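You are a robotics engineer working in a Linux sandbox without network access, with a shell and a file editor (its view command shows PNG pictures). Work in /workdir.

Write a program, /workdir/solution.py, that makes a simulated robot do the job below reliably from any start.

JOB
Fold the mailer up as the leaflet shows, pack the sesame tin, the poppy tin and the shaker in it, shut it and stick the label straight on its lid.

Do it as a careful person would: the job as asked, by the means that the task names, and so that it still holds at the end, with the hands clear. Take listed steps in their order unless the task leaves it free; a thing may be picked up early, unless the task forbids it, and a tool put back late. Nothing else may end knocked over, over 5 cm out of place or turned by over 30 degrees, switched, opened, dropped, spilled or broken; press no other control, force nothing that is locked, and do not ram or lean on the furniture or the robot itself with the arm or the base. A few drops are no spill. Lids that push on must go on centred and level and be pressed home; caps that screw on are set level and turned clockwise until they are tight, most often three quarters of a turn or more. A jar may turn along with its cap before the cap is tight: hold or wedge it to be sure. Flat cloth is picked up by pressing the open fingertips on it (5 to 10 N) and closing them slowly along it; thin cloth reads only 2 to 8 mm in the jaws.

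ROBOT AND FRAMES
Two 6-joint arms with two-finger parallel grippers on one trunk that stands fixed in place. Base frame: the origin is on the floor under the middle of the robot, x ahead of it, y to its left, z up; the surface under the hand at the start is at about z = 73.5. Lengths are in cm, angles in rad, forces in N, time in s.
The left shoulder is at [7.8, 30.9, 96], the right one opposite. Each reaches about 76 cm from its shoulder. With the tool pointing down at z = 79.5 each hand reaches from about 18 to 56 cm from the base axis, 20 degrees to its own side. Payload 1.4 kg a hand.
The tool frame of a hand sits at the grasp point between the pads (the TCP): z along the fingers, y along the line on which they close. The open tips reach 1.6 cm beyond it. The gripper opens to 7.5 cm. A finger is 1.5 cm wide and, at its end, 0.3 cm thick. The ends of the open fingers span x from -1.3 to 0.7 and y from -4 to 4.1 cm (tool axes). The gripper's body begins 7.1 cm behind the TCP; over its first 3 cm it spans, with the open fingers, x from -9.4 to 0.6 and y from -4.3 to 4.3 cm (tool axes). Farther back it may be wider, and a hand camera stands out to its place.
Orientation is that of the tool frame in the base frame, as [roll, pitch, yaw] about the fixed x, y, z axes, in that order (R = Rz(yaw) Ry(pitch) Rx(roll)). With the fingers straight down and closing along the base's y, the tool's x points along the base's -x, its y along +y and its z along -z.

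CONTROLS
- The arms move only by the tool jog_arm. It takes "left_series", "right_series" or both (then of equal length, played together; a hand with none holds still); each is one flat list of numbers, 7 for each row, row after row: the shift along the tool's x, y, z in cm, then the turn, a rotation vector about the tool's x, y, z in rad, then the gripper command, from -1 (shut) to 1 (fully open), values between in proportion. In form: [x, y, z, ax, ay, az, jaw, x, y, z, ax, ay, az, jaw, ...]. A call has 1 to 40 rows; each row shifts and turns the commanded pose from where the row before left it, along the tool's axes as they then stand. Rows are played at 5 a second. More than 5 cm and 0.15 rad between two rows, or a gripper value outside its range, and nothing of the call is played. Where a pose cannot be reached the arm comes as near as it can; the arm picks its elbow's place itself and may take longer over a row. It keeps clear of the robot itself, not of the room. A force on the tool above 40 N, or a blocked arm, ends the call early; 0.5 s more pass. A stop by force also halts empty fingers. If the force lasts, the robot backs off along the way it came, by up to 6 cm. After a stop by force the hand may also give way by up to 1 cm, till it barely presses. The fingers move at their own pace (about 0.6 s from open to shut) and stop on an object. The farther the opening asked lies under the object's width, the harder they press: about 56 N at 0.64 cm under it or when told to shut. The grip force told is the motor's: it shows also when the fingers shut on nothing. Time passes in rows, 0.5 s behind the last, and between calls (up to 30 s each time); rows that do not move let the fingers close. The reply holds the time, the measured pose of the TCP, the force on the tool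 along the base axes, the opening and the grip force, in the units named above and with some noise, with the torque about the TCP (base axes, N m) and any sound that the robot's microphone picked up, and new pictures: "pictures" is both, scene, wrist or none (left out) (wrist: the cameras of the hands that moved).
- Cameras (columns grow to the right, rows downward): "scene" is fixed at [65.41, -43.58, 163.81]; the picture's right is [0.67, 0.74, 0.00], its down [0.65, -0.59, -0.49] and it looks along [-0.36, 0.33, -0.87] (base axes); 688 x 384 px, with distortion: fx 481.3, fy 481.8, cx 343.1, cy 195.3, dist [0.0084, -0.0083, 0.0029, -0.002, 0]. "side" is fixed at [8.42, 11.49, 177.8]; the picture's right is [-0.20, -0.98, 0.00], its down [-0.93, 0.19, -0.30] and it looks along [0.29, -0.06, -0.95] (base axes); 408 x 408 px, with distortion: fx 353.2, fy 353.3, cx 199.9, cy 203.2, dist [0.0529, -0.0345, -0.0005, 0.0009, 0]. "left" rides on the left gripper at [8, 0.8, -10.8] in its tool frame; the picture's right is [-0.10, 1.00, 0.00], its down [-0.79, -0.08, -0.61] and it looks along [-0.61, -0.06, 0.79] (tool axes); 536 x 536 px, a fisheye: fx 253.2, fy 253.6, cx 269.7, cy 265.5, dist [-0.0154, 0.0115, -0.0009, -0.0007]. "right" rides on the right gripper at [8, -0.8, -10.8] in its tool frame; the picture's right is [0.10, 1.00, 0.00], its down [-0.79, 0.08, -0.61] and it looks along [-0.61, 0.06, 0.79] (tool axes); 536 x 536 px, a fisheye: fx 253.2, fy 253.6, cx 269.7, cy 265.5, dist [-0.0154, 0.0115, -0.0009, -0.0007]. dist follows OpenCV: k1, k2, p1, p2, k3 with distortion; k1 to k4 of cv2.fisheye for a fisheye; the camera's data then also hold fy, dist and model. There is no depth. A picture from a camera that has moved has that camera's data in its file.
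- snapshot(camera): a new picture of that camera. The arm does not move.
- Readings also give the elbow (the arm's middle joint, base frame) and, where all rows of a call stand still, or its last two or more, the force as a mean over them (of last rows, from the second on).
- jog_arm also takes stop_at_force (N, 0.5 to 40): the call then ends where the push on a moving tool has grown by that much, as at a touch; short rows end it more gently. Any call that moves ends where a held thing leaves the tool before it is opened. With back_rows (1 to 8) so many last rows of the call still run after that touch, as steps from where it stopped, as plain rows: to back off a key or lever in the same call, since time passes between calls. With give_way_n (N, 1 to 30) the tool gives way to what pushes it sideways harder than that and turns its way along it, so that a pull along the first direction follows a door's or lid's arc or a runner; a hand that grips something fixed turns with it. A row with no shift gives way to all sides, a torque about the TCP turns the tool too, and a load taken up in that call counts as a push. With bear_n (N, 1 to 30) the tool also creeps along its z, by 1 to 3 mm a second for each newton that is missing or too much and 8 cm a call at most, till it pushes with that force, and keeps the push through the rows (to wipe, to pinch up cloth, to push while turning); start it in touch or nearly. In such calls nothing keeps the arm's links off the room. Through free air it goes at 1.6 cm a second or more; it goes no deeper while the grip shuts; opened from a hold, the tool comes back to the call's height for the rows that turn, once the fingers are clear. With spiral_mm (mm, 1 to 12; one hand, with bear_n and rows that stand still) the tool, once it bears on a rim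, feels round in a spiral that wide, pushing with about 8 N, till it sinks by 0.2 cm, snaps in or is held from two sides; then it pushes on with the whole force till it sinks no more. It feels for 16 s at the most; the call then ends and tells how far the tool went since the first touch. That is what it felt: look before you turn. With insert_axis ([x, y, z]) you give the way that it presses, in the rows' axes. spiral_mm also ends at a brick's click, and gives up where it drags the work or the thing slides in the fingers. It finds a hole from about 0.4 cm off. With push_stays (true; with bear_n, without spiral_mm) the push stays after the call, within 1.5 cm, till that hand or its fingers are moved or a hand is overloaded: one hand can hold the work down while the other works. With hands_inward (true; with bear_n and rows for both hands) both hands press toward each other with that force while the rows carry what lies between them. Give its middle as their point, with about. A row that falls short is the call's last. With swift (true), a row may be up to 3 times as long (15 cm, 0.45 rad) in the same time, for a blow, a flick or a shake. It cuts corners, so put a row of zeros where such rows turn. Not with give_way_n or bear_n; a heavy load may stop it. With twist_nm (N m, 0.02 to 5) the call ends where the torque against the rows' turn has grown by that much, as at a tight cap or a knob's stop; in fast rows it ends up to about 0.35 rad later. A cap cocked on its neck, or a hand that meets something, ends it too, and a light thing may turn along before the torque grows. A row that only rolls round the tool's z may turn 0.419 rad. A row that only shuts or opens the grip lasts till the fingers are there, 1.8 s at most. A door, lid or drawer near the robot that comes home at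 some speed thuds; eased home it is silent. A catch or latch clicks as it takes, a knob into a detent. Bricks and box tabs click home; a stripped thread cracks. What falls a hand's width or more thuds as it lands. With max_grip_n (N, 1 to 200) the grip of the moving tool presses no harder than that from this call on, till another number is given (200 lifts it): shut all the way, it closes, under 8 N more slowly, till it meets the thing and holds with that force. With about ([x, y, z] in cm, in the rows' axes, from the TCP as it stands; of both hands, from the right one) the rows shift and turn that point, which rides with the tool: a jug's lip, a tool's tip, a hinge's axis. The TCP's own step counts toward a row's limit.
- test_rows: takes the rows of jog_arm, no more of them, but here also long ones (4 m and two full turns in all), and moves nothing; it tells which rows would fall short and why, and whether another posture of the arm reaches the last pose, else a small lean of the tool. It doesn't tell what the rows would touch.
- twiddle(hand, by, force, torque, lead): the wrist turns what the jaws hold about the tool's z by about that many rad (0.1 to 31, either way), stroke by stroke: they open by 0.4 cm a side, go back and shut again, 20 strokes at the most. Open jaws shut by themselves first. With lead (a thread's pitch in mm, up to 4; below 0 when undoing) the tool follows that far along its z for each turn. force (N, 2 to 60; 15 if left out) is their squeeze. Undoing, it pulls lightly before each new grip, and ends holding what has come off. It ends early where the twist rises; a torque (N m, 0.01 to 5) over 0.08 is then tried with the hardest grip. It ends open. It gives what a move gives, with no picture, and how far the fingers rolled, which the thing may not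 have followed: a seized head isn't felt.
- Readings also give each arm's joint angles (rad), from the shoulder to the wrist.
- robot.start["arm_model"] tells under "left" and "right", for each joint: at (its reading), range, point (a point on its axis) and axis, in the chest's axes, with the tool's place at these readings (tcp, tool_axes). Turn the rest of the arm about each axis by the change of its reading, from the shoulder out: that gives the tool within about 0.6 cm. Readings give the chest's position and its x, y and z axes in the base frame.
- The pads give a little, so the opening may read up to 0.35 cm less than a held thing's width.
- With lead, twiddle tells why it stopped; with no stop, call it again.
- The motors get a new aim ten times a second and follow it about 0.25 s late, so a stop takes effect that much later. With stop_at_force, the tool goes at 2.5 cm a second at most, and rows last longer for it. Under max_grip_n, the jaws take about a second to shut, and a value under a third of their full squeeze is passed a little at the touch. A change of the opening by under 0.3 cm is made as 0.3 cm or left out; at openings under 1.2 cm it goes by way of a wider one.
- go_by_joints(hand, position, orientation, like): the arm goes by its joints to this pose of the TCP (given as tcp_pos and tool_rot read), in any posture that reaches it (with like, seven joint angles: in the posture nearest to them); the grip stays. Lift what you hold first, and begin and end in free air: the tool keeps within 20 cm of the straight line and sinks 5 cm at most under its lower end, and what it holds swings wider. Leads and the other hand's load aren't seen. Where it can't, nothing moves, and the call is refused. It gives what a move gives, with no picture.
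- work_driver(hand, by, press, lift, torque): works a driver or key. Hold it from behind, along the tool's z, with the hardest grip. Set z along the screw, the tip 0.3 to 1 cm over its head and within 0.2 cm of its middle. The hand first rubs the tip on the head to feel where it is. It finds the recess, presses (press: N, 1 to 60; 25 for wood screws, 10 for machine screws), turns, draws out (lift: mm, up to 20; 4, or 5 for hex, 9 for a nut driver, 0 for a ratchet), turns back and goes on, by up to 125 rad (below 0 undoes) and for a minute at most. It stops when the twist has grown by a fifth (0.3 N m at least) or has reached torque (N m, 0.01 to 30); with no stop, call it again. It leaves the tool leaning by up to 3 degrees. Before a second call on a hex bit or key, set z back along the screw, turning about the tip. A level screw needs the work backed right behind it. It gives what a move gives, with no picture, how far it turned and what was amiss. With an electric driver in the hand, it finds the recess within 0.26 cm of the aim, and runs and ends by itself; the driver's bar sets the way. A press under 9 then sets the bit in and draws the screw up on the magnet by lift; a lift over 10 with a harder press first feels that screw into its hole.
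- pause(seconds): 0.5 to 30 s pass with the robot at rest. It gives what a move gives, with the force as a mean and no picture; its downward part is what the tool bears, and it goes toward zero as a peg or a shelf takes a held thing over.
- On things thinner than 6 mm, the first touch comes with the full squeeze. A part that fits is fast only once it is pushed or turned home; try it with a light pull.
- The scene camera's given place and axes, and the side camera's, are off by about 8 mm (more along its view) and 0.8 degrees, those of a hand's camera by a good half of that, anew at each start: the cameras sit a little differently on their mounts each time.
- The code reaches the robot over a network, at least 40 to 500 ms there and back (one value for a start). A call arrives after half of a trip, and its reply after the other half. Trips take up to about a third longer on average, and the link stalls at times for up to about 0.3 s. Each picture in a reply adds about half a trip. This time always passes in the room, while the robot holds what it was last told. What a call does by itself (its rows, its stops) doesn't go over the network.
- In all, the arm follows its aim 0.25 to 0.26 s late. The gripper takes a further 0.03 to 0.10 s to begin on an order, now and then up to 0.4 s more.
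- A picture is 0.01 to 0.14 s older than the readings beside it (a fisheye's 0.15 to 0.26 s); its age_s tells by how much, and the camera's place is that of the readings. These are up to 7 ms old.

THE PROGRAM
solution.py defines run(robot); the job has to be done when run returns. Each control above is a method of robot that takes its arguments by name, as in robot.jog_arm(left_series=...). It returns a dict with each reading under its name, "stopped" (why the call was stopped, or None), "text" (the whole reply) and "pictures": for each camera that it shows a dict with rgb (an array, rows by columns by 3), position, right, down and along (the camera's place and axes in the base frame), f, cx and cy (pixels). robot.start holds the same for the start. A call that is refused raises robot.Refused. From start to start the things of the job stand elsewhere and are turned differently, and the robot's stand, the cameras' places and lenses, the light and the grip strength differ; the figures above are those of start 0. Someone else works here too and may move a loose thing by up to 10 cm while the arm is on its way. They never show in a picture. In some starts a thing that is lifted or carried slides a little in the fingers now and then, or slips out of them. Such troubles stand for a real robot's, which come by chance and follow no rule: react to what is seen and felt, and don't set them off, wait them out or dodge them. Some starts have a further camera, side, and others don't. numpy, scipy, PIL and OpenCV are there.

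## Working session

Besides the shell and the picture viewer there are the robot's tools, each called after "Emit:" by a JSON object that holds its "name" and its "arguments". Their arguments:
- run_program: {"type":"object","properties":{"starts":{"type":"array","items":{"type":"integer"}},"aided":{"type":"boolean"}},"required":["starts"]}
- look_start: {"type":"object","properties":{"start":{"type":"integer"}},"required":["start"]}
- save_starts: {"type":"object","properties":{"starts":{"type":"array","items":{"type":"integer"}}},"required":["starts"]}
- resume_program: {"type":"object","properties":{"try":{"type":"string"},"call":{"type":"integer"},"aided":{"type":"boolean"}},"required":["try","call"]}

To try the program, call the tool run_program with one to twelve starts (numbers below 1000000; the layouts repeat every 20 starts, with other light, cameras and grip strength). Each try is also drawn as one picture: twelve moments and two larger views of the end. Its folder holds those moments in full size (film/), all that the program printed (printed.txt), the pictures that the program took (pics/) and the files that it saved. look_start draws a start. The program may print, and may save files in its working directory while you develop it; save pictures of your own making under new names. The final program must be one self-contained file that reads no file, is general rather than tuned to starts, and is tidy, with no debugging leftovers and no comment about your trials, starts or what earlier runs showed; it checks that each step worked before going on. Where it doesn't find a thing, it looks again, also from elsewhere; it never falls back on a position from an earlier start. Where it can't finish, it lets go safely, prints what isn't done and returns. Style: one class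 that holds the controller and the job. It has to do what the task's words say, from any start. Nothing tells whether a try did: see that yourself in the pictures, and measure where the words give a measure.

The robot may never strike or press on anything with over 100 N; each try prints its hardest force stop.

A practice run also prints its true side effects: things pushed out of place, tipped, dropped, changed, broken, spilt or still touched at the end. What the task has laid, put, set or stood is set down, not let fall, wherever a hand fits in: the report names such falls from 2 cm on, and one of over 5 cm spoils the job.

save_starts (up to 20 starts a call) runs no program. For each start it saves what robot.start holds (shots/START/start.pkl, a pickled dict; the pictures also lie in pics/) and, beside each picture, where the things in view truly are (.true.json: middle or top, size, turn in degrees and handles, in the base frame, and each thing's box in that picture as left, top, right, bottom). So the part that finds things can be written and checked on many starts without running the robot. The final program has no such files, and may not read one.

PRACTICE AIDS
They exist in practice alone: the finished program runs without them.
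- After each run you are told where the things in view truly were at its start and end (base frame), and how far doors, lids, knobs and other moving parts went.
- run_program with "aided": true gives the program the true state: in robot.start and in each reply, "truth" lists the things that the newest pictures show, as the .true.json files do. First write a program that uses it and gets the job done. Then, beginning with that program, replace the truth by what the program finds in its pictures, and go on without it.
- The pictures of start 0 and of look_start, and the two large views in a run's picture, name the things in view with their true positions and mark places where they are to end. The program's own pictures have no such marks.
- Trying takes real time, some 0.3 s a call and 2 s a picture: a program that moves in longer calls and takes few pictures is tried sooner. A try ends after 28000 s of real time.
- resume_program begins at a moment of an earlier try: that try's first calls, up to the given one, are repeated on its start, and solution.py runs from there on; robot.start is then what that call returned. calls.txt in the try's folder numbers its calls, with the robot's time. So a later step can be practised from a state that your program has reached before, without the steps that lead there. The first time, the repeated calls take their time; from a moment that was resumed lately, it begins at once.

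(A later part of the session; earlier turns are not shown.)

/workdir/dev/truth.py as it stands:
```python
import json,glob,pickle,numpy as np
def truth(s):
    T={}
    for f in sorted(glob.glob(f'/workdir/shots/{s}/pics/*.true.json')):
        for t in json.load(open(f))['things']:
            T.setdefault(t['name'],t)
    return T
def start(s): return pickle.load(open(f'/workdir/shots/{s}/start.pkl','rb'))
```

View /workdir/dev/v.png

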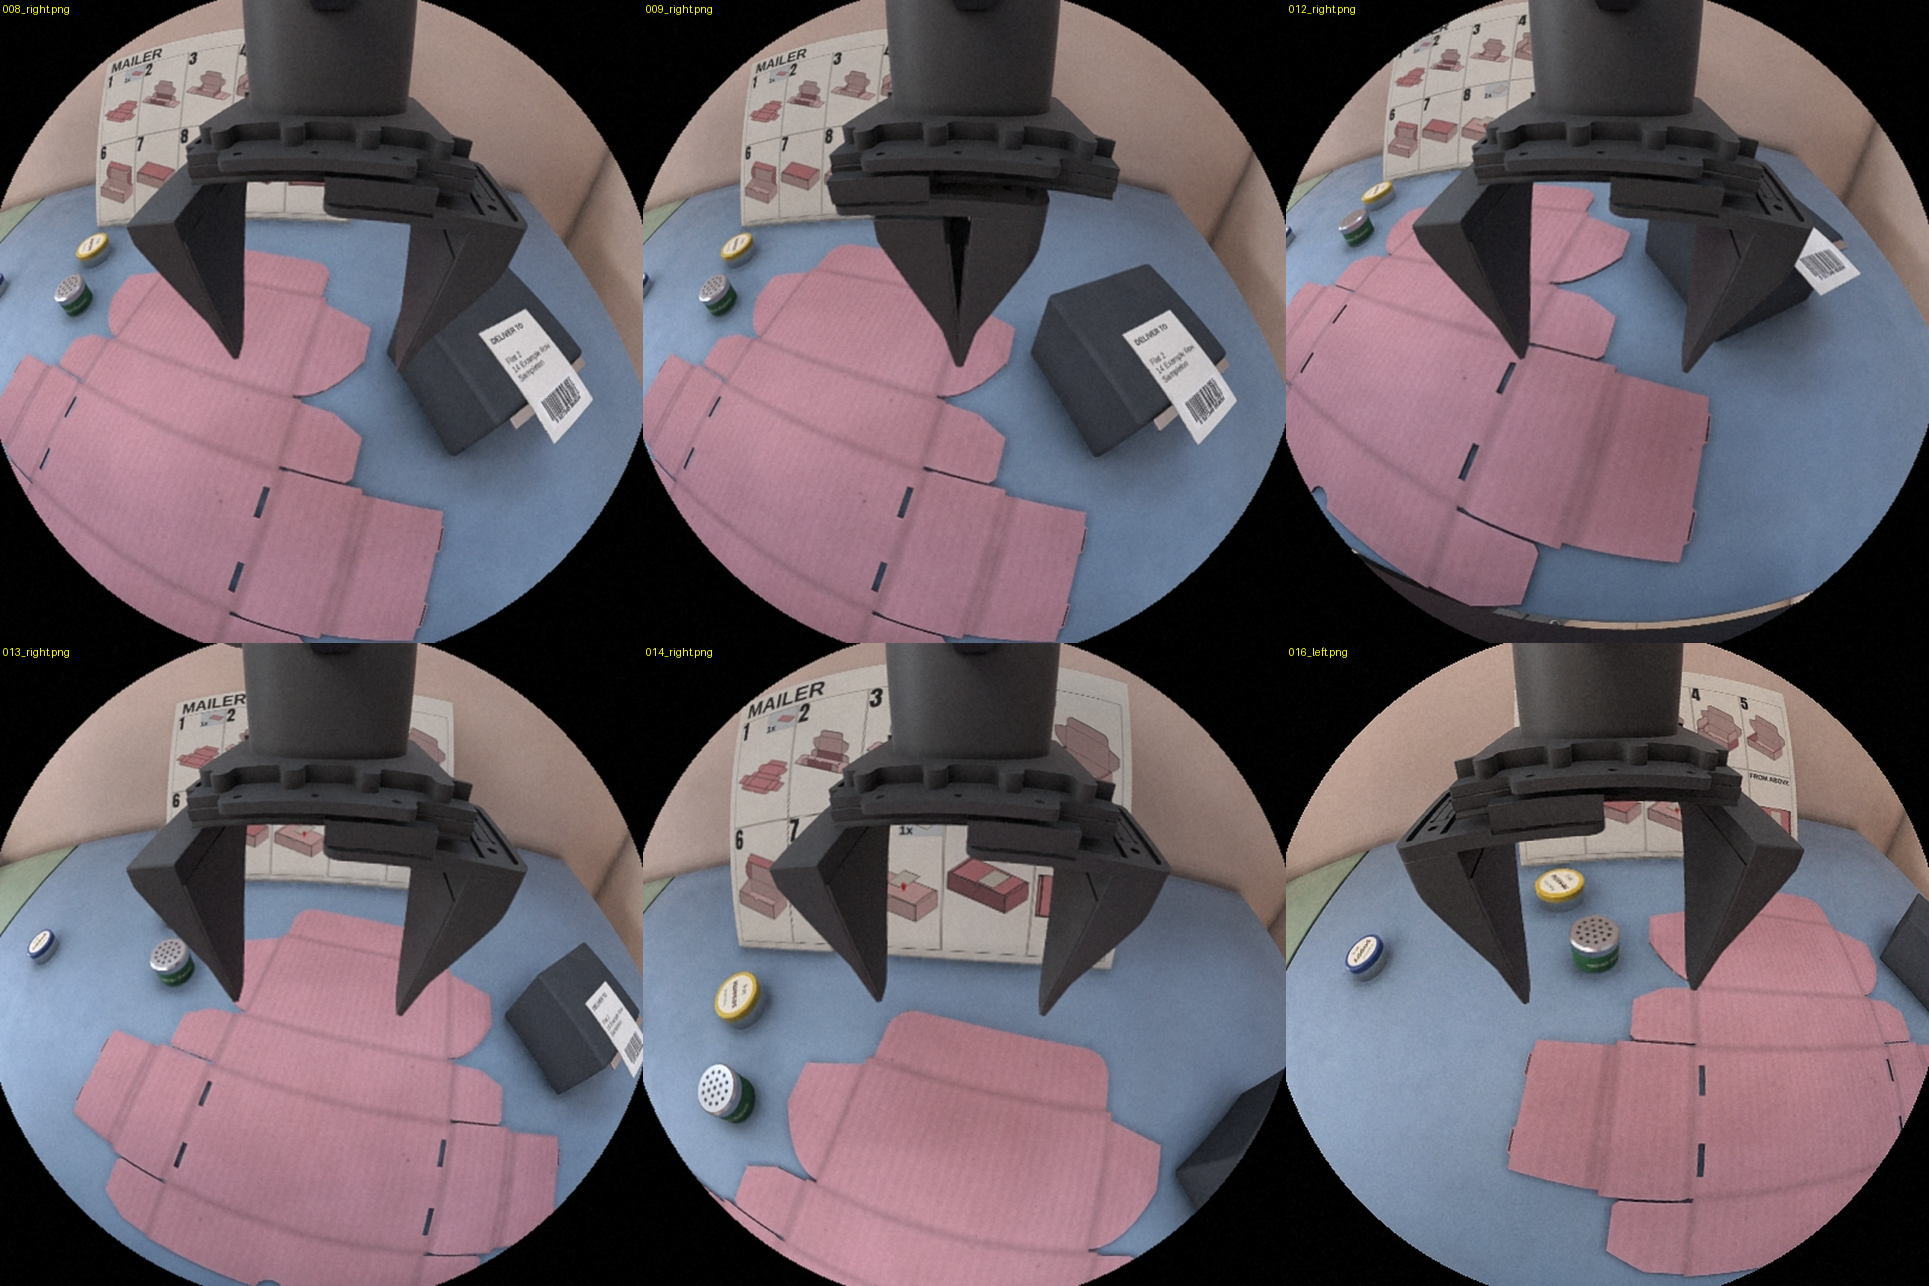

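View /workdir/dev/v2.png

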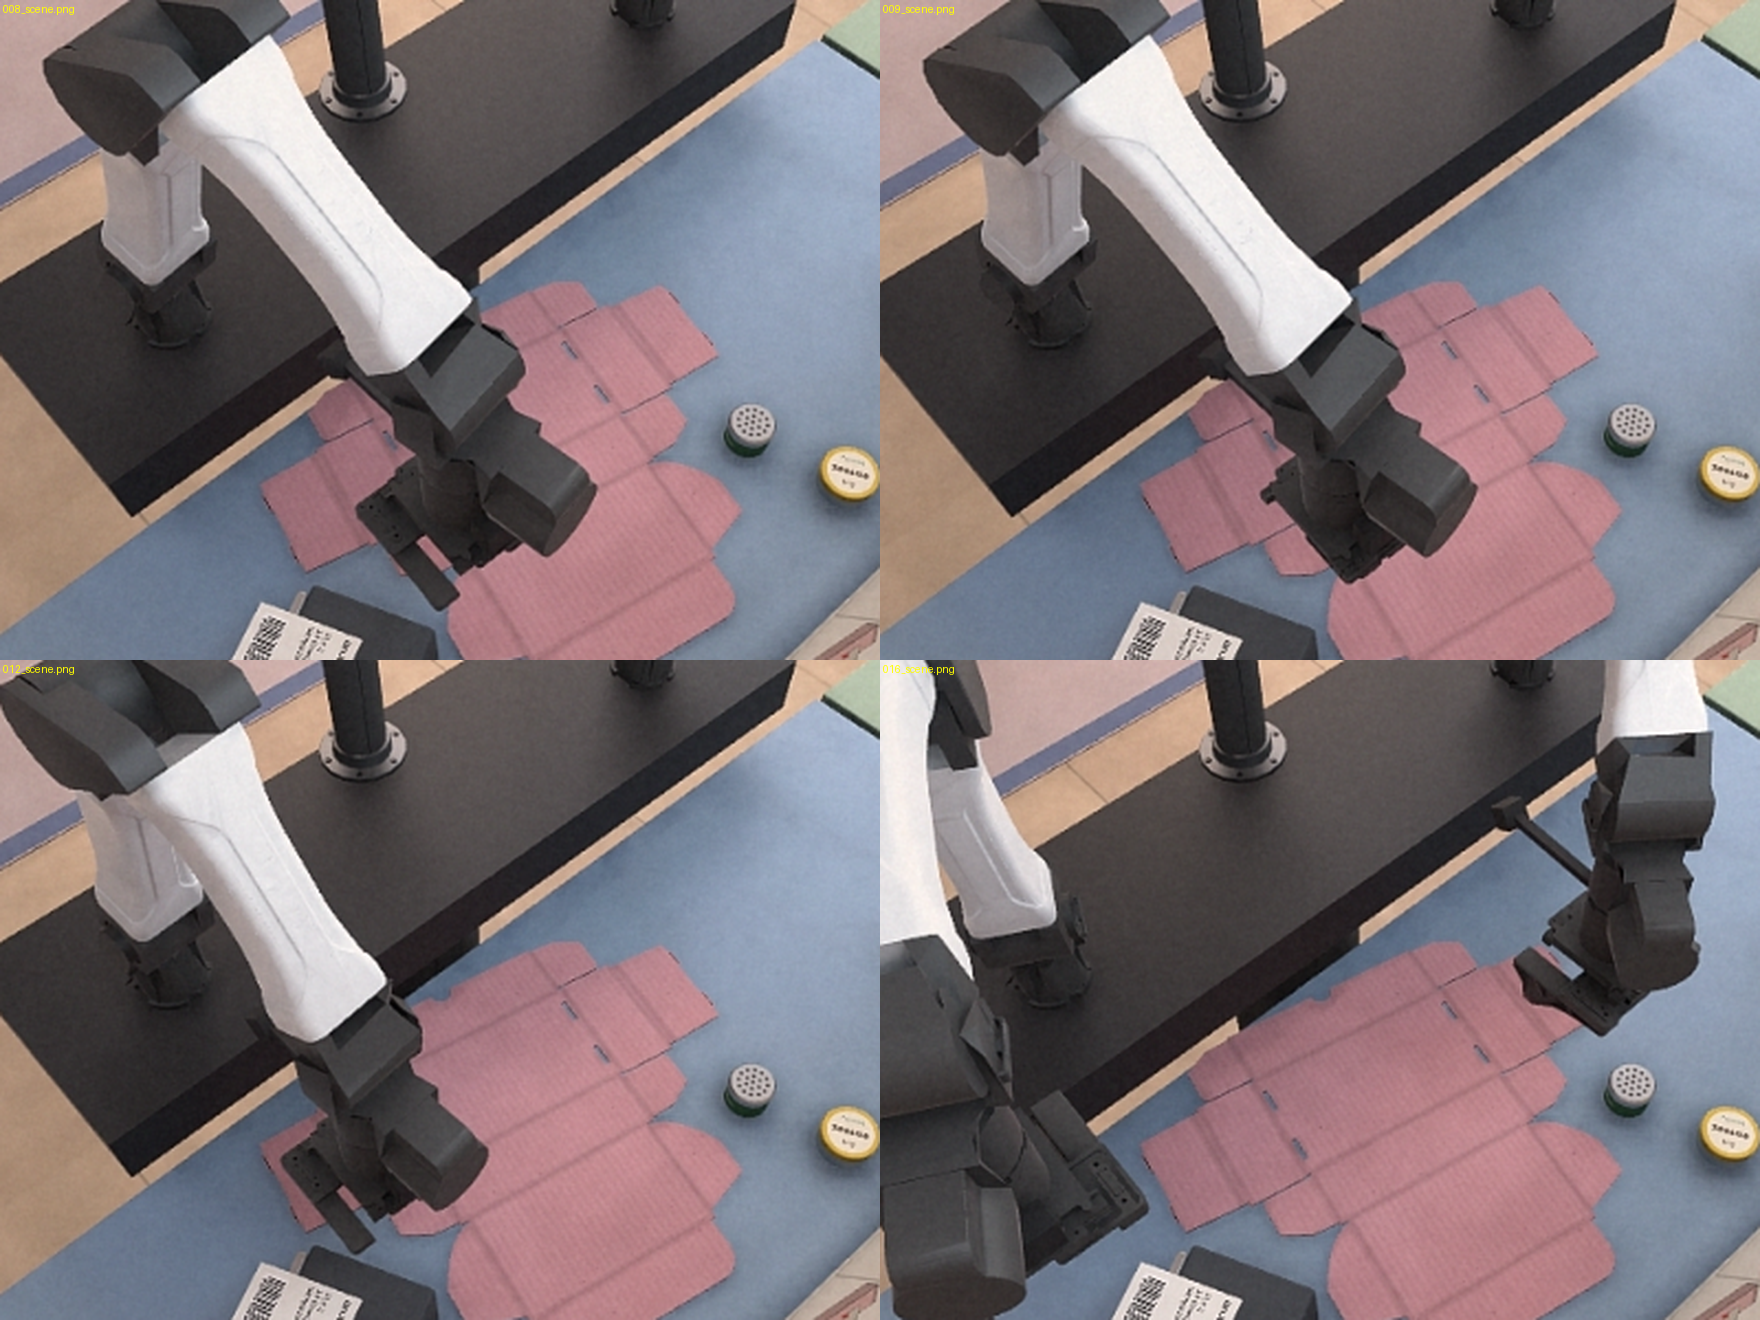

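View /workdir/runs/002_start0/film.png

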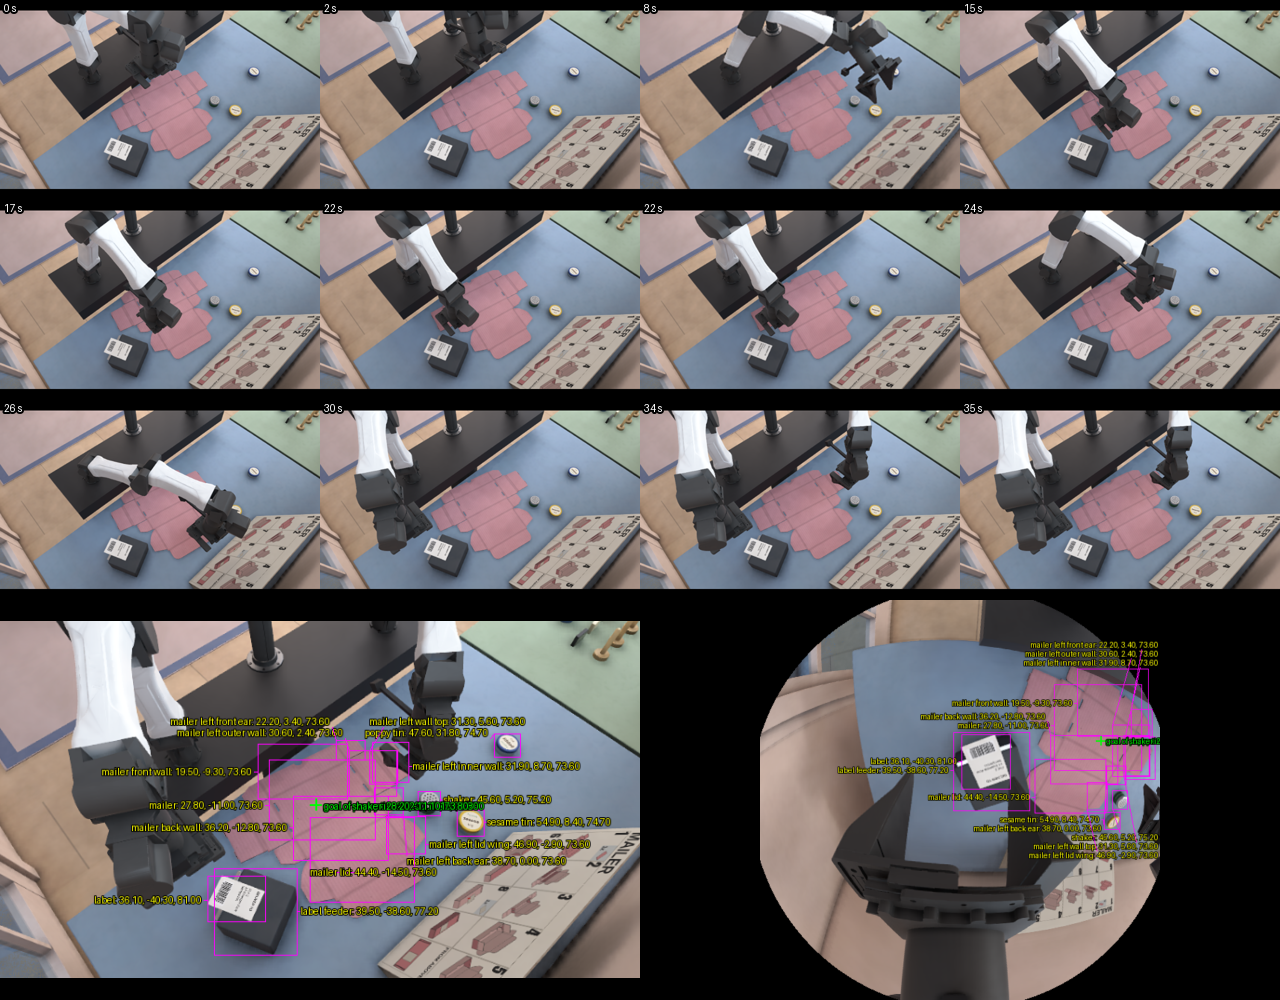

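```bash
cd /workdir/dev; cat > cam.py <<'E'
import numpy as np, json, cv2
from PIL import Image
from scipy.spatial.transform import Rotation as Rot
def loadpic(f):
    d=json.load(open(f.replace('.png','.json')))
    d={k:(np.array(v) if isinstance(v,list) else v) for k,v in d.items()}
    d['rgb']=np.array(Image.open(f).convert('RGB')); return d
class Cam:
    def __init__(s,d):
        s.d=d; s.p=np.array(d['position'],float); s.R=Rot.from_matrix(np.c_[d['right'],d['down'],d['along']]).as_matrix(); s.rgb=d['rgb']
        s.f=np.array([d['f'],d.get('fy',d['f'])]); s.c=np.array([d['cx'],d['cy']]); s.k=np.array(d['dist']); s.fish=d['model']=='fisheye'
    def proj(s,P,p=None,R=None):
        q=(np.asarray(P,float)-(s.p if p is None else p))@(s.R if R is None else R)
        k=s.k
        if s.fish:
            r=np.hypot(q[...,0],q[...,1])+1e-12; t=np.arctan2(r,q[...,2]); t2=t*t
            g=t*(1+t2*(k[0]+t2*(k[1]+t2*(k[2]+t2*k[3]))))/r
            return q[...,:2]*g[...,None]*s.f+s.c
        x=q[...,0]/q[...,2];y=q[...,1]/q[...,2];r2=x*x+y*y;g=1+r2*(k[0]+r2*(k[1]+r2*k[4]))
        return np.stack([x*g+2*k[2]*x*y+k[3]*(r2+2*x*x),y*g+k[2]*(r2+2*y*y)+2*k[3]*x*y],-1)*s.f+s.c
    def ray(s,px):
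        m=(np.asarray(px,float)-s.c)/s.f;k=s.k
        if s.fish:
            r=np.hypot(m[...,0],m[...,1])+1e-12;t=r.copy()
            for _ in range(8):
                t2=t*t;t=r/(1+t2*(k[0]+t2*(k[1]+t2*(k[2]+t2*k[3]))))
            q=np.concatenate([m*(np.sin(t)/r)[...,None],np.cos(t)[...,None]],-1)
        else:
            u=cv2.undistortPoints(m.reshape(-1,1,2),np.eye(3),k).reshape(m.shape);q=np.concatenate([u,np.ones(u.shape[:-1]+(1,))],-1)
        return q@s.R.T
    def hit(s,px,z):
        d=s.ray(px); return s.p+d*((z-s.p[2])/d[...,2])[...,None]
E
python3 -c "
from truth import *
import collections
A=collections.defaultdict(list)
for s in range(20):
    T=truth(s); m=T['mailer']; c=np.array(m['centre'])
    d=np.array(T['mailer lid']['centre'])-np.array(T['mailer front wall']['centre']) if 'mailer lid' in T and 'mailer front wall' in T else None
    a=np.radians(m['yaw']+90) if d is None else np.arctan2(d[1],d[0])
    R=np.array([[np.cos(a),-np.sin(a),0],[np.sin(a),np.cos(a),0],[0,0,1]])
    for k,t in T.items():
        if 'moves' in t:
            A[k].append(np.r_[(t['centre']-c)@R,(t['pivot']-c)@R,(t.get('handles',[c])[0]-c)@R])
for k,v in A.items(): print(k,len(v),np.round(np.mean(v,0),2)[[0,1,3,4,6,7]])
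"
python3 -c "
from cam import *
a=np.radians(-12);R=np.array([[np.cos(a),-np.sin(a),0],[np.sin(a),np.cos(a),0],[0,0,1]])
u,v=np.meshgrid(np.arange(32,-15,-0.07),np.arange(27,-27,-0.07),indexing='ij')
P=np.stack([u,v,0*u],-1)@R.T+[27.8,-11,73.8]
o=[]
for f in ['015_scene','017_side','013_right','016_left']:
    c=Cam(loadpic(f'/workdir/runs/002_start0/pics/{f}.png'));m=c.proj(P).astype('f4')
    im=cv2.remap(c.rgb,m[...,0],m[...,1],cv2.INTER_CUBIC)
    for uu in(-5.65,5.65):
        for vv in(-10.8,10.8): cv2.circle(im,(int((27-vv)/.07),int((32-uu)/.07)),3,(0,255,0),-1)
    o.append(im)
Image.fromarray(np.vstack([np.hstack(o[:2]),np.hstack(o[2:])])).save('v.png')
"
```

```text
mailer right outer wall 19 [-0.000e+00 -1.375e+01 -1.000e-02 -1.083e+01  0.000e+00  0.000e+00]
mailer right back ear 16 [  8.42 -12.98   8.62 -10.48   8.03 -14.96]
mailer right wall top 19 [  0.   -16.99  -0.   -16.62   0.     0.  ]
mailer back wall 13 [8.56 0.01 5.64 0.   0.   0.  ]
mailer right front ear 15 [ -8.42 -12.98  -8.64 -10.49  -8.04 -14.94]
mailer right inner wall 12 [-0.000e+00 -2.016e+01 -0.000e+00 -1.732e+01  1.000e-02 -2.225e+01]
mailer front wall 17 [-8.53 -0.01 -5.65 -0.    0.    0.  ]
mailer right lid wing 9 [ 17.01 -11.85  16.77  -9.73  18.17 -13.83]
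mailer lid 8 [ 1.695e+01  1.000e-02  1.145e+01 -1.000e-02  0.000e+00  0.000e+00]
mailer left back ear 13 [ 8.41 12.98  8.63 10.48  8.01 14.92]
mailer left lid wing 4 [16.99 11.84 16.73  9.72 18.17 13.81]
mailer left inner wall 16 [-3.000e-02  2.016e+01 -3.000e-02  1.731e+01 -2.000e-02  2.224e+01]
mailer left wall top 13 [-0.02 17.   -0.02 16.62  0.    0.  ]
mailer left outer wall 12 [-0.03 13.75 -0.03 10.83  0.    0.  ]
mailer left front ear 11 [-8.45 12.97 -8.64 10.47 -8.04 14.92]
```

View /workdir/dev/v.png

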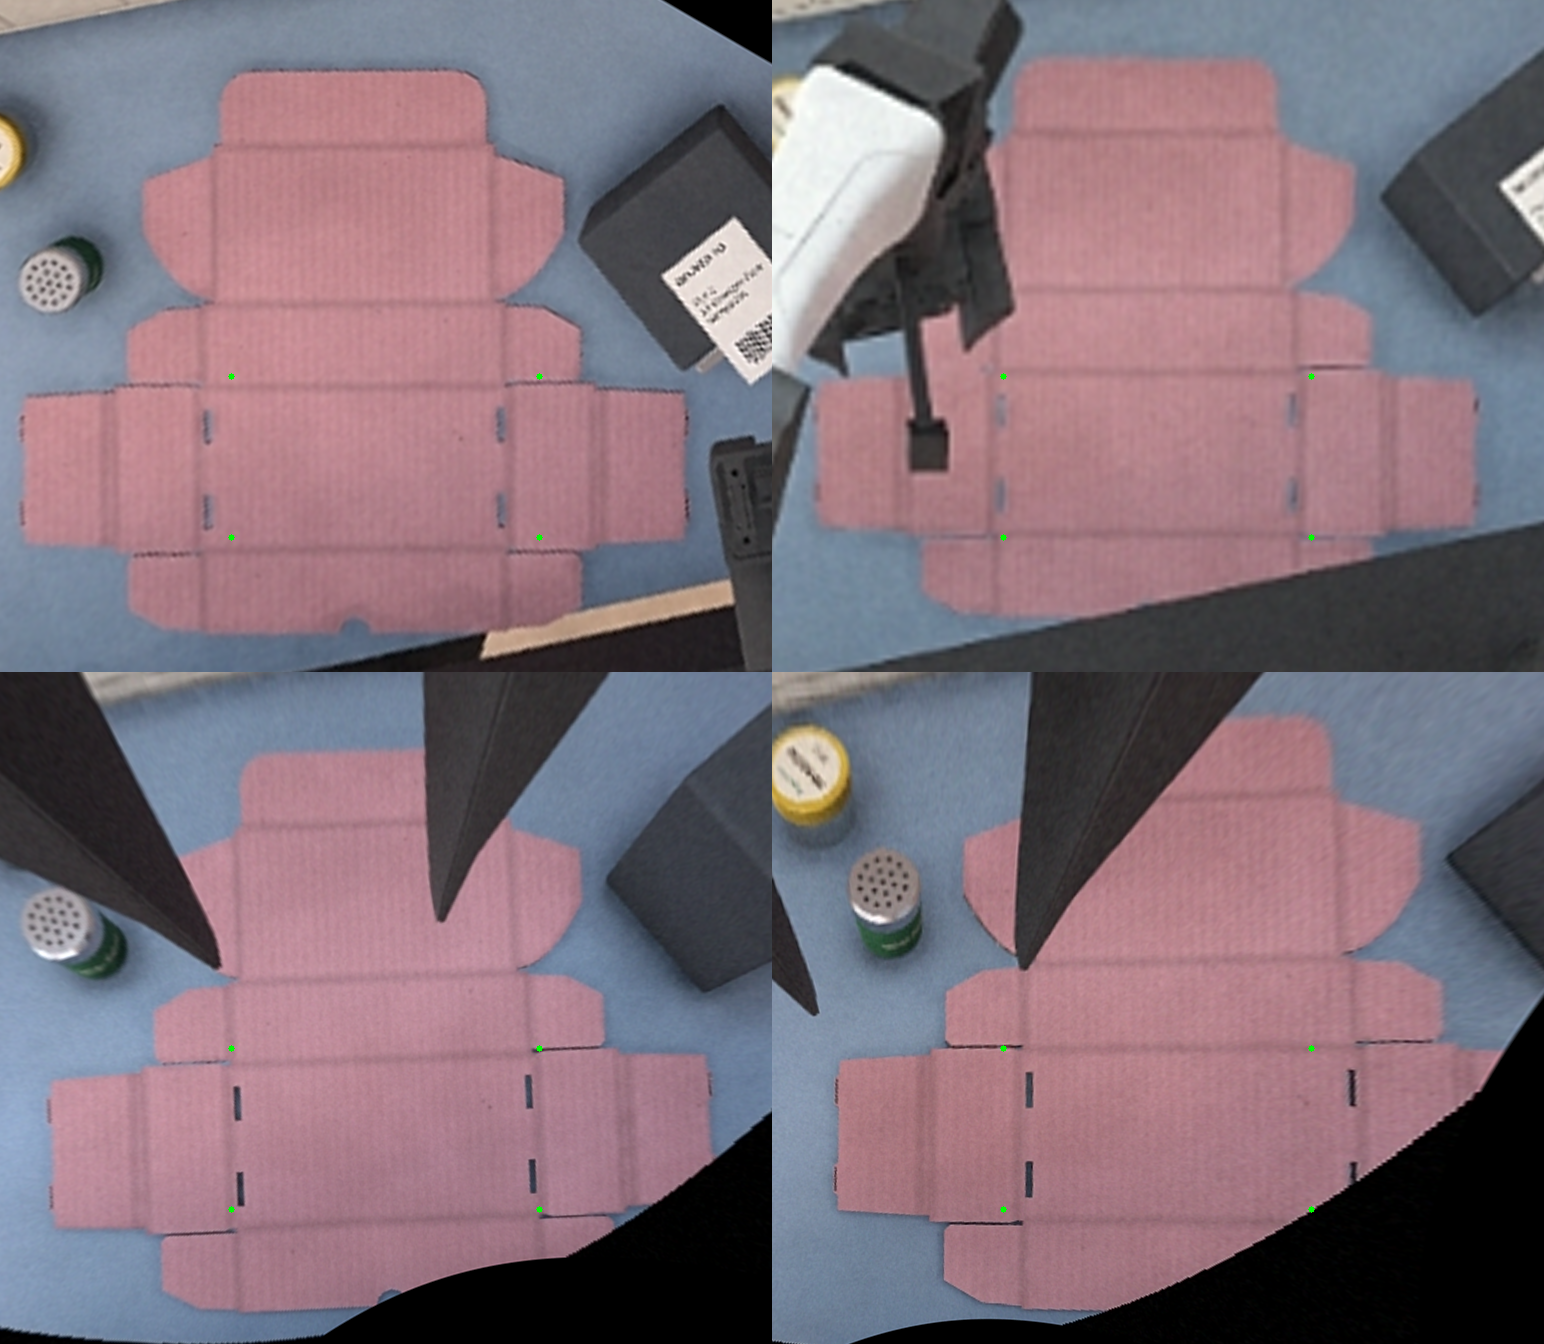

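```bash
cd /workdir; cat > dev/kin.py <<'E'
import numpy as np
from scipy.spatial.transform import Rotation as Rot
J=[0,1,3,4,5,6]
def rv(v): return Rot.from_rotvec(v).as_matrix()
class Kin:
    def __init__(s,st,h):
        m=st['arm_model'][h]; s.c=np.array(st['chest position'])
        s.at=np.array(m['at'])[J]; s.rng=np.array(m['range'])[J]; s.pt=np.array(m['point'])[J]+s.c; s.ax=np.array(m['axis'])[J]; s.ax/=np.linalg.norm(s.ax,axis=1)[:,None]
        s.tcp=np.array(m['tcp'])+s.c; s.R=Rot.from_matrix(np.array(m['tool_axes']).T).as_matrix()
    def fk(s,q,full=False):
        R=np.eye(3);t=np.zeros(3);P=[];A=[]
        for i in range(6):
            P.append(R@s.pt[i]+t);A.append(R@s.ax[i])
            Q=rv(s.ax[i]*(q[i]-s.at[i])); t=t+R@(s.pt[i]-Q@s.pt[i]); R=R@Q
        if full: return R@s.tcp+t,R@s.R,np.array(P),np.array(A)
        return R@s.tcp+t,R@s.R
    def ik(s,p,R,q=None,it=60):
        q=s.at.copy() if q is None else np.array(q,float)
        for _ in range(it):
            p0,R0,P,A=s.fk(q,True); e=np.r_[p-p0,20*Rot.from_matrix(R@R0.T).as_rotvec()]
            if np.linalg.norm(e)<1e-3: break
            Jm=np.r_[np.cross(A,p0-P).T,20*A.T]; d=np.linalg.solve(Jm.T@Jm+0.5*np.eye(6),Jm.T@e); d*=min(1,0.4/np.abs(d).max())
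            q=np.clip(q+d,s.rng[:,0],s.rng[:,1])
        return q,np.linalg.norm(e)
E
cd dev; python3 -c "
from truth import *; from kin import *
np.set_printoptions(precision=3,suppress=True)
for s in (0,1):
  st=start(s)
  for h in ('left','right'):
    k=Kin(st,h); print(np.round(k.R-Rot.from_euler('xyz',st[h+'_tool_rot']).as_matrix(),3).ravel())
    p,R,P,A=k.fk([0,0,np.pi/2,0,np.pi/2,0],True); print(h,p,R.ravel(),'\n',P.ravel(),'\n',A.ravel())
"
cd ..; cat > solution.py <<'E'
import numpy as np, pickle
from scipy.spatial.transform import Rotation as Rot
E
sed 1,2d dev/kin.py >> solution.py; cat >> solution.py <<'E'
def run(robot):
    st=robot.start
    cmd={h:(np.array(st[h+'_tcp_pos']),Rot.from_euler('xyz',st[h+'_tool_rot']).as_matrix()) for h in('left','right')}
    log=[]
    def rows(h,p,R,jaw,v=3.0):
        p0,R0=cmd[h]; p=np.array(p,float)
        rv=Rot.from_matrix(R0.T@R).as_rotvec()
        n=int(max(1,np.ceil(np.linalg.norm(p-p0)/v),np.ceil(np.linalg.norm(rv)/0.14)))
        out=[];Rc=R0
        for i in range(n):
            out+=list(Rc.T@(p-p0)/n)+list(rv/n)+[jaw]
            Rc=Rc@Rot.from_rotvec(rv/n).as_matrix()
        out+=[0,0,0,0,0,0,jaw]*4
        cmd[h]=(p,R)
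        return [float(x) for x in out]
    def go(h,p,R,jaw=-1,pics='none'):
        r=robot.jog_arm(**{h+'_series':rows(h,p,R,jaw)},pictures=pics)
        Rm=Rot.from_euler('xyz',r[h+'_tool_rot']).as_matrix()
        print('GO',h,np.round(p,1),'err',np.round(np.array(r[h+'_tcp_pos'])-p,2),np.round(np.degrees(Rot.from_matrix(Rm@R.T).as_rotvec()),1),r[h+'_wrist_force'],r['stopped'],[l for l in r['text'].split('\n') if not l.startswith(('left_','right_','chest','time')) and 'allow' not in l])
        log.append((h,p,R,r))
        return r
    D=np.diag([-1.,1,-1])
    def ori(yaw,pitch,roll=0): return Rot.from_euler('ZYX',[yaw,-pitch,roll],degrees=True).as_matrix()@D
    m=[t for t in st['truth'] if t['name']=='mailer'][0]['centre']
    rng=np.random.default_rng(1)
    for h,o,sg in(('right','left',-1),('left','right',1)):
        k=Kin(st,h)
        go(o,[28,-sg*45,98],ori(0,0))
        go(h,[m[0]+8,m[1],93],ori(0,0),jaw=1,pics='wrist')
        n=0
        while n<22:
            p=np.array([m[0]+rng.uniform(0,18),m[1]+sg*rng.uniform(-8,16),rng.uniform(84,92)])
            R=ori(-sg*rng.uniform(-30,100),rng.uniform(-10,35),rng.uniform(-25,25))
            q,e=k.ik(p,R)
            if e>0.01 or np.min(np.minimum(q-k.rng[:,0],k.rng[:,1]-q))<0.12 or (p+R@[9,0,-12])[0]<22: continue
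            n+=1; go(h,p,R,pics='wrist')
        go(h,[m[0]+8,m[1]+sg*15,95],ori(0,0))
    pickle.dump((st,log),open('cal.pkl','wb'))
E
```

```text
[ 0.    -0.001  0.001 -0.001 -0.     0.    -0.001  0.     0.   ]
left [ 56.545  29.992 124.013] [ 0.  0.  1. -0.  1. -0. -1. -0.  0.] 
 [  6.01   30.     91.92    8.009  29.993  96.01    8.004  29.997 122.408
  32.511  30.    128.415  39.914  30.004 132.361  43.441  29.993 128.413] 
 [ 0.  0. -1.  0.  1.  0.  0.  1. -0.  0.  1. -0. -0.  0.  1. -1.  0. -0.]
[-0.     0.    -0.001  0.    -0.     0.001  0.001  0.001  0.   ]
right [ 56.536 -29.997 124.019] [ 0. -0.  1. -0.  1.  0. -1. -0.  0.] 
 [  6.01  -30.     91.92    8.008 -30.002  96.01    8.013 -30.002 122.412
  32.508 -30.001 128.413  39.909 -30.001 132.361  43.438 -30.004 128.415] 
 [ 0.  0.  1.  0.  1.  0.  0.  1.  0.  0.  1.  0. -0.  0. -1.  1.  0.  0.]
[ 0.    -0.     0.001 -0.    -0.     0.001 -0.001  0.001  0.   ]
left [ 56.547  29.992 123.987] [-0. -0.  1. -0.  1.  0. -1. -0. -0.] 
 [  6.02   29.99   91.9     8.02   29.983  95.99    8.022  29.992 122.387
  32.518  29.987 128.392  39.919  29.994 132.342  43.448  29.991 128.392] 
 [ 0.  0. -1. -0.  1.  0. -0.  1.  0. -0.  1.  0.  0.  0.  1. -1. -0.  0.]
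[-0.    -0.001  0.001 -0.001 -0.     0.    -0.001  0.    -0.   ]
right [ 56.545 -30.016 123.997] [ 0.  0.  1. -0.  1. -0. -1. -0.  0.] 
 [  6.02  -30.01   91.9     8.017 -30.003  95.99    8.018 -30.005 122.394
  32.519 -30.007 128.391  39.915 -30.007 132.341  43.449 -30.011 128.391] 
 [ 0.  0.  1.  0.  1.  0.  0.  1. -0.  0.  1. -0.  0. -0. -1.  1. -0.  0.]
```

Emit:
{"name": "run_program", "arguments": {"starts": [5,16], "aided": true}}

```text
start 5: the program ran to its end; ended at 162 s after 50 calls; force stops 0; side effects: none; picture: runs/003_start5/film.png
truly, at the start (base frame, cm): mailer middle [32.3, -1.8, 73.6], turned -77.0 degrees; sesame tin middle [45.0, 27.4, 74.7], turned -148.0 degrees; mailer inside top [32.7, -1.8, 73.8], turned -77.0 degrees; poppy tin middle [63.5, 28.3, 74.7], turned 36.0 degrees; shaker middle [34.2, 27.5, 75.2], turned 104.0 degrees; label middle [45.4, -32.3, 81.0], turned -105.0 degrees; mailer right outer wall middle [35.4, -15.2, 73.6], turned to 0.0 degrees (shut 90.0, open 0.0); mailer left back ear middle [37.6, 12.7, 73.6], turned to 0.0 degrees (shut 90.0, open 0.0); mailer right front ear middle [27.0, -16.4, 73.6], turned to -0.0 degrees (shut 90.0, open 0.0); mailer left inner wall middle [27.8, 17.8, 73.6], turned to 0.0 degrees (shut 90.0, open 0.0); mailer left wall top middle [28.5, 14.7, 73.6], turned to 0.0 degrees (shut 90.0, open 0.0); mailer right wall top middle [36.1, -18.4, 73.6], turned to 0.0 degrees (shut 90.0, open 0.0); mailer left outer wall middle [29.2, 11.6, 73.6], turned to 0.0 degrees (shut 90.0, open 0.0); mailer front wall middle [24.0, -3.8, 73.6], turned to 0.0 degrees (shut 90.0, open 0.0); mailer right inner wall middle [36.8, -21.5, 73.6], turned to 0.0 degrees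 (shut 90.0, open 0.0); mailer right back ear middle [43.4, -12.6, 73.6], turned to 0.0 degrees (shut 90.0, open 0.0)
truly, at the end (base frame, cm): mailer middle [32.3, -1.8, 73.6], turned -77.0 degrees; sesame tin middle [45.0, 27.4, 74.7], turned -148.0 degrees; mailer inside top [32.7, -1.8, 73.8], turned -77.0 degrees; poppy tin middle [63.5, 28.3, 74.7], turned 36.0 degrees; shaker middle [34.2, 27.5, 75.2], turned 104.0 degrees; label middle [45.4, -32.3, 81.0], turned -105.0 degrees; mailer left back ear middle [37.6, 12.7, 73.6], turned to 0.0 degrees (shut 90.0, open 0.0); mailer left lid wing middle [46.3, 13.5, 73.6], turned to 0.0 degrees (shut 90.0, open 0.0); mailer left wall top middle [28.5, 14.7, 73.6], turned to 0.0 degrees (shut 90.0, open 0.0); mailer left outer wall middle [29.2, 11.6, 73.6], turned to 0.0 degrees (shut 90.0, open 0.0); mailer left inner wall middle [27.8, 17.8, 73.6], turned to 0.0 degrees (shut 90.0, open 0.0); mailer back wall middle [40.7, 0.1, 73.6], turned to -0.0 degrees (shut 90.0, open 0.0); mailer lid middle [48.8, 2.0, 73.6], turned to -0.0 degrees (shut 90.0, open 0.0); mailer left front ear middle [21.2, 8.9, 73.6], turned to -0.0 degrees (shut 90.0, open 0.0); mailer tuck flap middle [56.6, 3.7, 73.6], turned to -0.0 degrees (shut 90.0, open 0.0); label feeder middle [49.1, -33.3, 77.2], turned -105.0 degrees
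truly, parts that move: mailer right outer wall turns from 90 (shut) to 0 (open) degrees: 0 at the start, 0 to 0 on the way, 0 at the end; mailer left back ear turns from 90 (shut) to 0 (open) degrees: 0 at the start, 0 to 0 on the way, 0 at the end; mailer right front ear turns from 90 (shut) to 0 (open) degrees: -0 at the start, -0 to -0 on the way, -0 at the end; mailer left inner wall turns from 90 (shut) to 0 (open) degrees: 0 at the start, 0 to 0 on the way, 0 at the end; mailer left wall top turns from 90 (shut) to 0 (open) degrees: 0 at the start, 0 to 0 on the way, 0 at the end; mailer right wall top turns from 90 (shut) to 0 (open) degrees: 0 at the start, 0 to 0 on the way, 0 at the end; mailer left outer wall turns from 90 (shut) to 0 (open) degrees: 0 at the start, 0 to 0 on the way, 0 at the end; mailer front wall turns from 90 (shut) to 0 (open) degrees: 0 at the start, 0 to 0 on the way, 0 at the end
] err [0.11 0.08 0.01] [ 0.2 -0.3  0.5] [-2.2, -1.5, -1.0] None []
GO right [ 28 -45  98] err [-0.12 -0.41 -0.34] [-0.6  0.6  0. ] [-1.6, 0.2, -0.4] None []
GO left [40.3 -1.8 93. ] err [-0.73  2.88  0.43] [-0.5 -0.4  0. ] [-1.7, 1.5, 0.6] None ['left hand out of reach, approached as far as the arm can: row 17 (row 17: joint 4 at its end (1 is at the shoulder); short by 3.0 cm and 0.0 rad)']
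GO left [39.2  2.3 84.1] err [-0.79  2.86 -0.04] [-0.   0.1  0.3] [2.1, -1.7, -0.3] None []
GO left [50.3 -3.5 90.8] err [-0.82  2.98  0.33] [-0.7 -0.5  0.2] [-3.3, 3.1, -1.0] None []
GO left [38.8  8.5 84.2] err [-0.88  2.74 -0.22] [ 0.1 -0.1 -0.2] [1.1, -1.2, -0.9] None []
GO left [47.8  7.8 88.8] err [-0.89  2.91 -0.29] [ 0.2  0.3 -0.3] [2.6, -2.0, 0.3] None []
GO left [33.7 13.3 88.3] err [-0.95  2.97  0.11] [-0.3  0.   0.1] [0.3, 0.9, -0.1] None []
GO left [35.1  2.4 85.2] err [-0.84  2.99  0.28] [-0.3 -0.7 -0.2] [-2.7, 2.0, -0.5] None []
GO left [34.4 -1.2 84.7] err [-0.81  2.88  0.29] [-0.5 -0.   0.2] [0.1, -0.1, 0.3] None []
GO left [37.5 -7.5 89.9] err [-0.84  2.78  0.26] [-0.  -0.6  0.2] [-3.6, 2.5, -0.3] None []
GO left [40.   6.6 85.3] err [-0.77  2.62  0.24] [-0.8 -0.8  0. ] [-1.6, 1.1, -0.1] None []
GO left [34.7 -0.5 86.7] err [-0.84  2.86 -0.07] [-0.1 -0.1  0.6] [1.8, -1.5, -0.2] None []
GO left [49.   5.1 84.9] err [-1.07  2.91  0.02] [-0.1  0.2 -0.3] [-0.9, -0.3, -1.1] None []
GO left [43.7  5.  84.3] err [-0.8   2.98 -0.02] [0.  0.2 0.4] [1.5, -0.2, 0.4] None []
GO left [37.3  3.4 88.5] err [-0.86  2.99  0.28] [-0.1 -0.7  0.2] [-1.0, 2.1, -0.4] None []
GO left [43.5 -3.8 87.2] err [-0.77  2.86  0.32] [-0.2 -0.8  0.4] [-2.7, 2.8, -0.9] None []
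GO left [38.9 -8.4 89.1] err [-0.82  2.94 -0.07] [ 0.3  0.1 -0.2] [1.2, -1.3, -0.3] None []
GO left [35.8 -4.  88. ] err [-0.89  2.88 -0.02] [0.2 0.  0.3] [1.4, -1.4, -0.3] None []
GO left [36.1  8.9 86.2] err [-0.98  2.77 -0.02] [ 0.1 -0.3  0.1] [2.5, -1.8, 0.1] None []
GO left [35.4  1.8 87. ] err [-0.82  2.94  0.3 ] [-0.2 -0.3 -0.1] [-0.2, 0.0, 0.0] None []
GO left [47.3 -8.6 90.6] err [-1.05  3.09  0.6 ] [-0.4 -0.   0.2] [-2.9, 2.0, -1.2] None []
GO left [35.2  0.8 87.5] err [-0.79  2.86 -0.02] [-0.1 -0.1 -0.1] [1.7, -0.7, -0.5] None []
GO left [44.7 10.2 86.9] err [-0.9   2.97  0.  ] [ 0.1 -0.2  0.3] [2.1, 0.5, -0.7] None []
GO left [35.9  1.7 87.1] err [-0.66  2.99  0.23] [-0.2 -0.6 -0. ] [-2.9, 1.9, -0.9] None []
GO left [40.3 13.2 95. ] err [-0.81  2.77 -0.16] [-0.2  0.2 -0.4] [-0.8, -0.2, -1.3] None []

start 16: the program ran to its end; ended at 144 s after 50 calls; force stops 0; side effects: none; picture: runs/003_start16/film.png
truly, at the start (base frame, cm): mailer middle [28.3, -1.7, 73.6], turned -89.0 degrees; sesame tin middle [66.3, 25.2, 74.7], turned -146.0 degrees; mailer inside top [28.7, -1.7, 73.8], turned -89.0 degrees; poppy tin middle [54.9, 18.0, 74.7], turned -46.0 degrees; shaker middle [45.6, 27.9, 75.2], turned 151.0 degrees; label middle [48.3, -29.9, 81.0], turned -102.0 degrees; mailer left inner wall middle [27.8, 18.5, 73.6], turned to 0.0 degrees (shut 90.0, open 0.0); mailer left wall top middle [27.9, 15.3, 73.6], turned to 0.0 degrees (shut 90.0, open 0.0); mailer left back ear middle [36.4, 11.5, 73.6], turned to 0.0 degrees (shut 90.0, open 0.0); mailer left outer wall middle [28.0, 12.1, 73.6], turned to 0.0 degrees (shut 90.0, open 0.0); mailer left lid wing middle [45.0, 10.5, 73.6], turned to 0.0 degrees (shut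 90.0, open 0.0); mailer right outer wall middle [28.6, -15.4, 73.6], turned to 0.0 degrees (shut 90.0, open 0.0); mailer right front ear middle [20.2, -14.9, 73.6], turned to -0.0 degrees (shut 90.0, open 0.0); mailer front wall middle [19.8, -1.9, 73.6], turned to -0.0 degrees (shut 90.0, open 0.0); mailer right wall top middle [28.7, -18.7, 73.6], turned to 0.0 degrees (shut 90.0, open 0.0); mailer left front ear middle [19.6, 11.1, 73.6], turned to -0.0 degrees (shut 90.0, open 0.0)
truly, at the end (base frame, cm): mailer middle [28.3, -1.7, 73.6], turned -89.0 degrees; sesame tin middle [66.3, 25.2, 74.7], turned -146.0 degrees; mailer inside top [28.7, -1.7, 73.8], turned -89.0 degrees; poppy tin middle [54.9, 18.0, 74.7], turned -46.0 degrees; shaker middle [45.6, 27.9, 75.2], turned 151.0 degrees; label middle [48.3, -29.9, 81.0], turned -102.0 degrees; mailer left back ear middle [36.4, 11.5, 73.6], turned to 0.0 degrees (shut 90.0, open 0.0); mailer left outer wall middle [28.0, 12.1, 73.6], turned to 0.0 degrees (shut 90.0, open 0.0); mailer left wall top middle [27.9, 15.3, 73.6], turned to 0.0 degrees (shut 90.0, open 0.0); mailer left lid wing middle [45.0, 10.5, 73.6], turned to 0.0 degrees (shut 90.0, open 0.0); mailer left inner wall middle [27.8, 18.5, 73.6], turned to 0.0 degrees (shut 90.0, open 0.0); mailer back wall middle [36.9, -1.5, 73.6], turned to -0.0 degrees (shut 90.0, open 0.0); mailer lid middle [45.2, -1.3, 73.6], turned to -0.0 degrees (shut 90.0, open 0.0); mailer left front ear middle [19.6, 11.1, 73.6], turned to -0.0 degrees (shut 90.0, open 0.0); mailer tuck flap middle [53.3, -1.1, 73.6], turned to -0.0 degrees (shut 90.0, open 0.0); mailer front wall middle [19.8, -1.9, 73.6], turned to -0.0 degrees (shut 90.0, open 0.0)
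truly, parts that move: mailer left inner wall turns from 90 (shut) to 0 (open) degrees: 0 at the start, 0 to 0 on the way, 0 at the end; mailer left wall top turns from 90 (shut) to 0 (open) degrees: 0 at the start, 0 to 0 on the way, 0 at the end; mailer left back ear turns from 90 (shut) to 0 (open) degrees: 0 at the start, 0 to 0 on the way, 0 at the end; mailer left outer wall turns from 90 (shut) to 0 (open) degrees: 0 at the start, 0 to 0 on the way, 0 at the end; mailer left lid wing turns from 90 (shut) to 0 (open) degrees: 0 at the start, 0 to 0 on the way, 0 at the end; mailer right outer wall turns from 90 (shut) to 0 (open) degrees: 0 at the start, 0 to 0 on the way, 0 at the end; mailer right front ear turns from 90 (shut) to 0 (open) degrees: -0 at the start, -0 to -0 on the way, -0 at the end; mailer front wall turns from 90 (shut) to 0 (open) degrees: -0 at the start, -0 to -0 on the way, -0 at the end
 0.03  0.12 -0.2 ] [0.1 0.6 0.4] [1.8, 0.9, -1.0] None []
GO right [35.2 -5.8 84.1] err [ 0.07  0.05 -0.01] [ 0.3  0.5 -0.1] [0.2, -0.6, 0.3] None []
GO right [ 36.3 -16.7  95. ] err [ 0.1  -0.12 -0.03] [-0.1 -0.2  0.2] [-1.7, -0.8, -0.7] None []
GO right [ 28 -45  98] err [ 0.19 -0.37 -0.18] [-1.1  0.2 -0.2] [-1.9, 1.7, -0.7] None []
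GO left [36.3 -1.7 93. ] err [ 0.08 -0.04  0.39] [-0.9  0.1 -0.1] [-3.6, 2.7, -1.4] None []
GO left [46.3 -3.4 90.8] err [-0.11 -0.11 -0.28] [0.6 0.4 0.2] [3.5, -2.4, 1.0] None []
GO left [34.8  8.6 84.2] err [-0.01 -0.09 -0.13] [ 0.8  0.1 -0.4] [1.8, -2.0, -0.2] None []
GO left [43.8  7.9 88.8] err [-0.06  0.01 -0.22] [ 0.7  0.6 -0.4] [3.8, -2.9, 0.6] None []
GO left [29.7 13.4 88.3] err [ 0.29 -0.16 -0.01] [-0.  -0.   0.3] [1.8, -0.6, 0.3] None []
GO left [31.1  2.5 85.2] err [0.18 0.03 0.11] [-0.  -0.3  0. ] [-1.7, 1.5, -0.4] None []
GO left [30.4 -1.1 84.7] err [ 0.15 -0.05  0.07] [-0.2  0.1  0.1] [1.5, -1.0, 0.6] None []
GO left [33.5 -7.4 89.9] err [ 0.12 -0.1   0.16] [ 0.4 -0.3  0.2] [-2.8, 1.9, -1.2] None []
GO left [36.   6.7 85.3] err [ 0.28 -0.29  0.44] [-0.6 -0.8 -0.2] [0.5, 0.9, 0.2] None []
GO left [30.7 -0.4 86.7] err [-0.05  0.09 -0.19] [0.2 0.4 0.1] [-0.6, 0.7, -1.6] None []
GO left [45.   5.2 84.9] err [-0.09 -0.03 -0.23] [ 0.2  0.4 -0.3] [2.1, -1.4, -0.5] None []
GO left [39.7  5.1 84.3] err [ 0.03  0.01 -0.23] [0.2 0.5 0.2] [1.5, -1.6, 0.4] None []
GO left [33.3  3.5 88.5] err [0.24 0.22 0.16] [-0.1 -0.5 -0.2] [-0.7, 2.2, -0.1] None []
GO left [39.5 -3.7 87.2] err [ 0.1  -0.03  0.12] [-0.  -0.2  0.1] [-1.7, 1.6, 0.0] None []
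GO left [34.9 -8.3 89.1] err [ 0.07  0.07 -0.33] [ 0.7  0.3 -0.2] [1.8, -1.5, 0.2] None []
GO left [33.2  4.1 90.4] err [ 0.22 -0.11  0.03] [-0.4 -0.1  0.1] [0.8, -0.9, 0.0] None []
GO left [31.8 -3.9 88. ] err [ 0.16  0.01 -0.08] [0.7 0.2 0.3] [1.6, -1.2, -0.2] None []
GO left [32.1  9.  86.2] err [ 0.26 -0.23 -0.11] [ 0.1 -0.1  0.2] [1.7, -1.4, -0.1] None []
GO left [31.4  1.9 87. ] err [0.08 0.23 0.17] [ 0.  -0.1 -0.2] [0.0, 0.6, 0.0] None []
GO left [43.3 -8.5 90.6] err [-0.01  0.24  0.21] [0.1 0.3 0.2] [-1.7, 2.9, 0.1] None []
GO left [31.2  0.9 87.5] err [ 0.31 -0.13 -0.07] [ 0.1  0.4 -0.3] [1.7, -1.8, 0.1] None []
GO left [40.7 10.3 86.9] err [-0.01 -0.03 -0.13] [0.4 0.3 0.3] [1.0, -1.1, -1.1] None []
GO left [31.9  1.8 87.1] err [0.2  0.04 0.23] [ 0.1 -0.5  0.1] [-1.9, 2.1, 0.5] None []
GO left [36.3 13.3 95. ] err [-0.01 -0.13 -0.28] [ 0.1  0.3 -0.5] [0.8, -0.4, -1.4] None []
```

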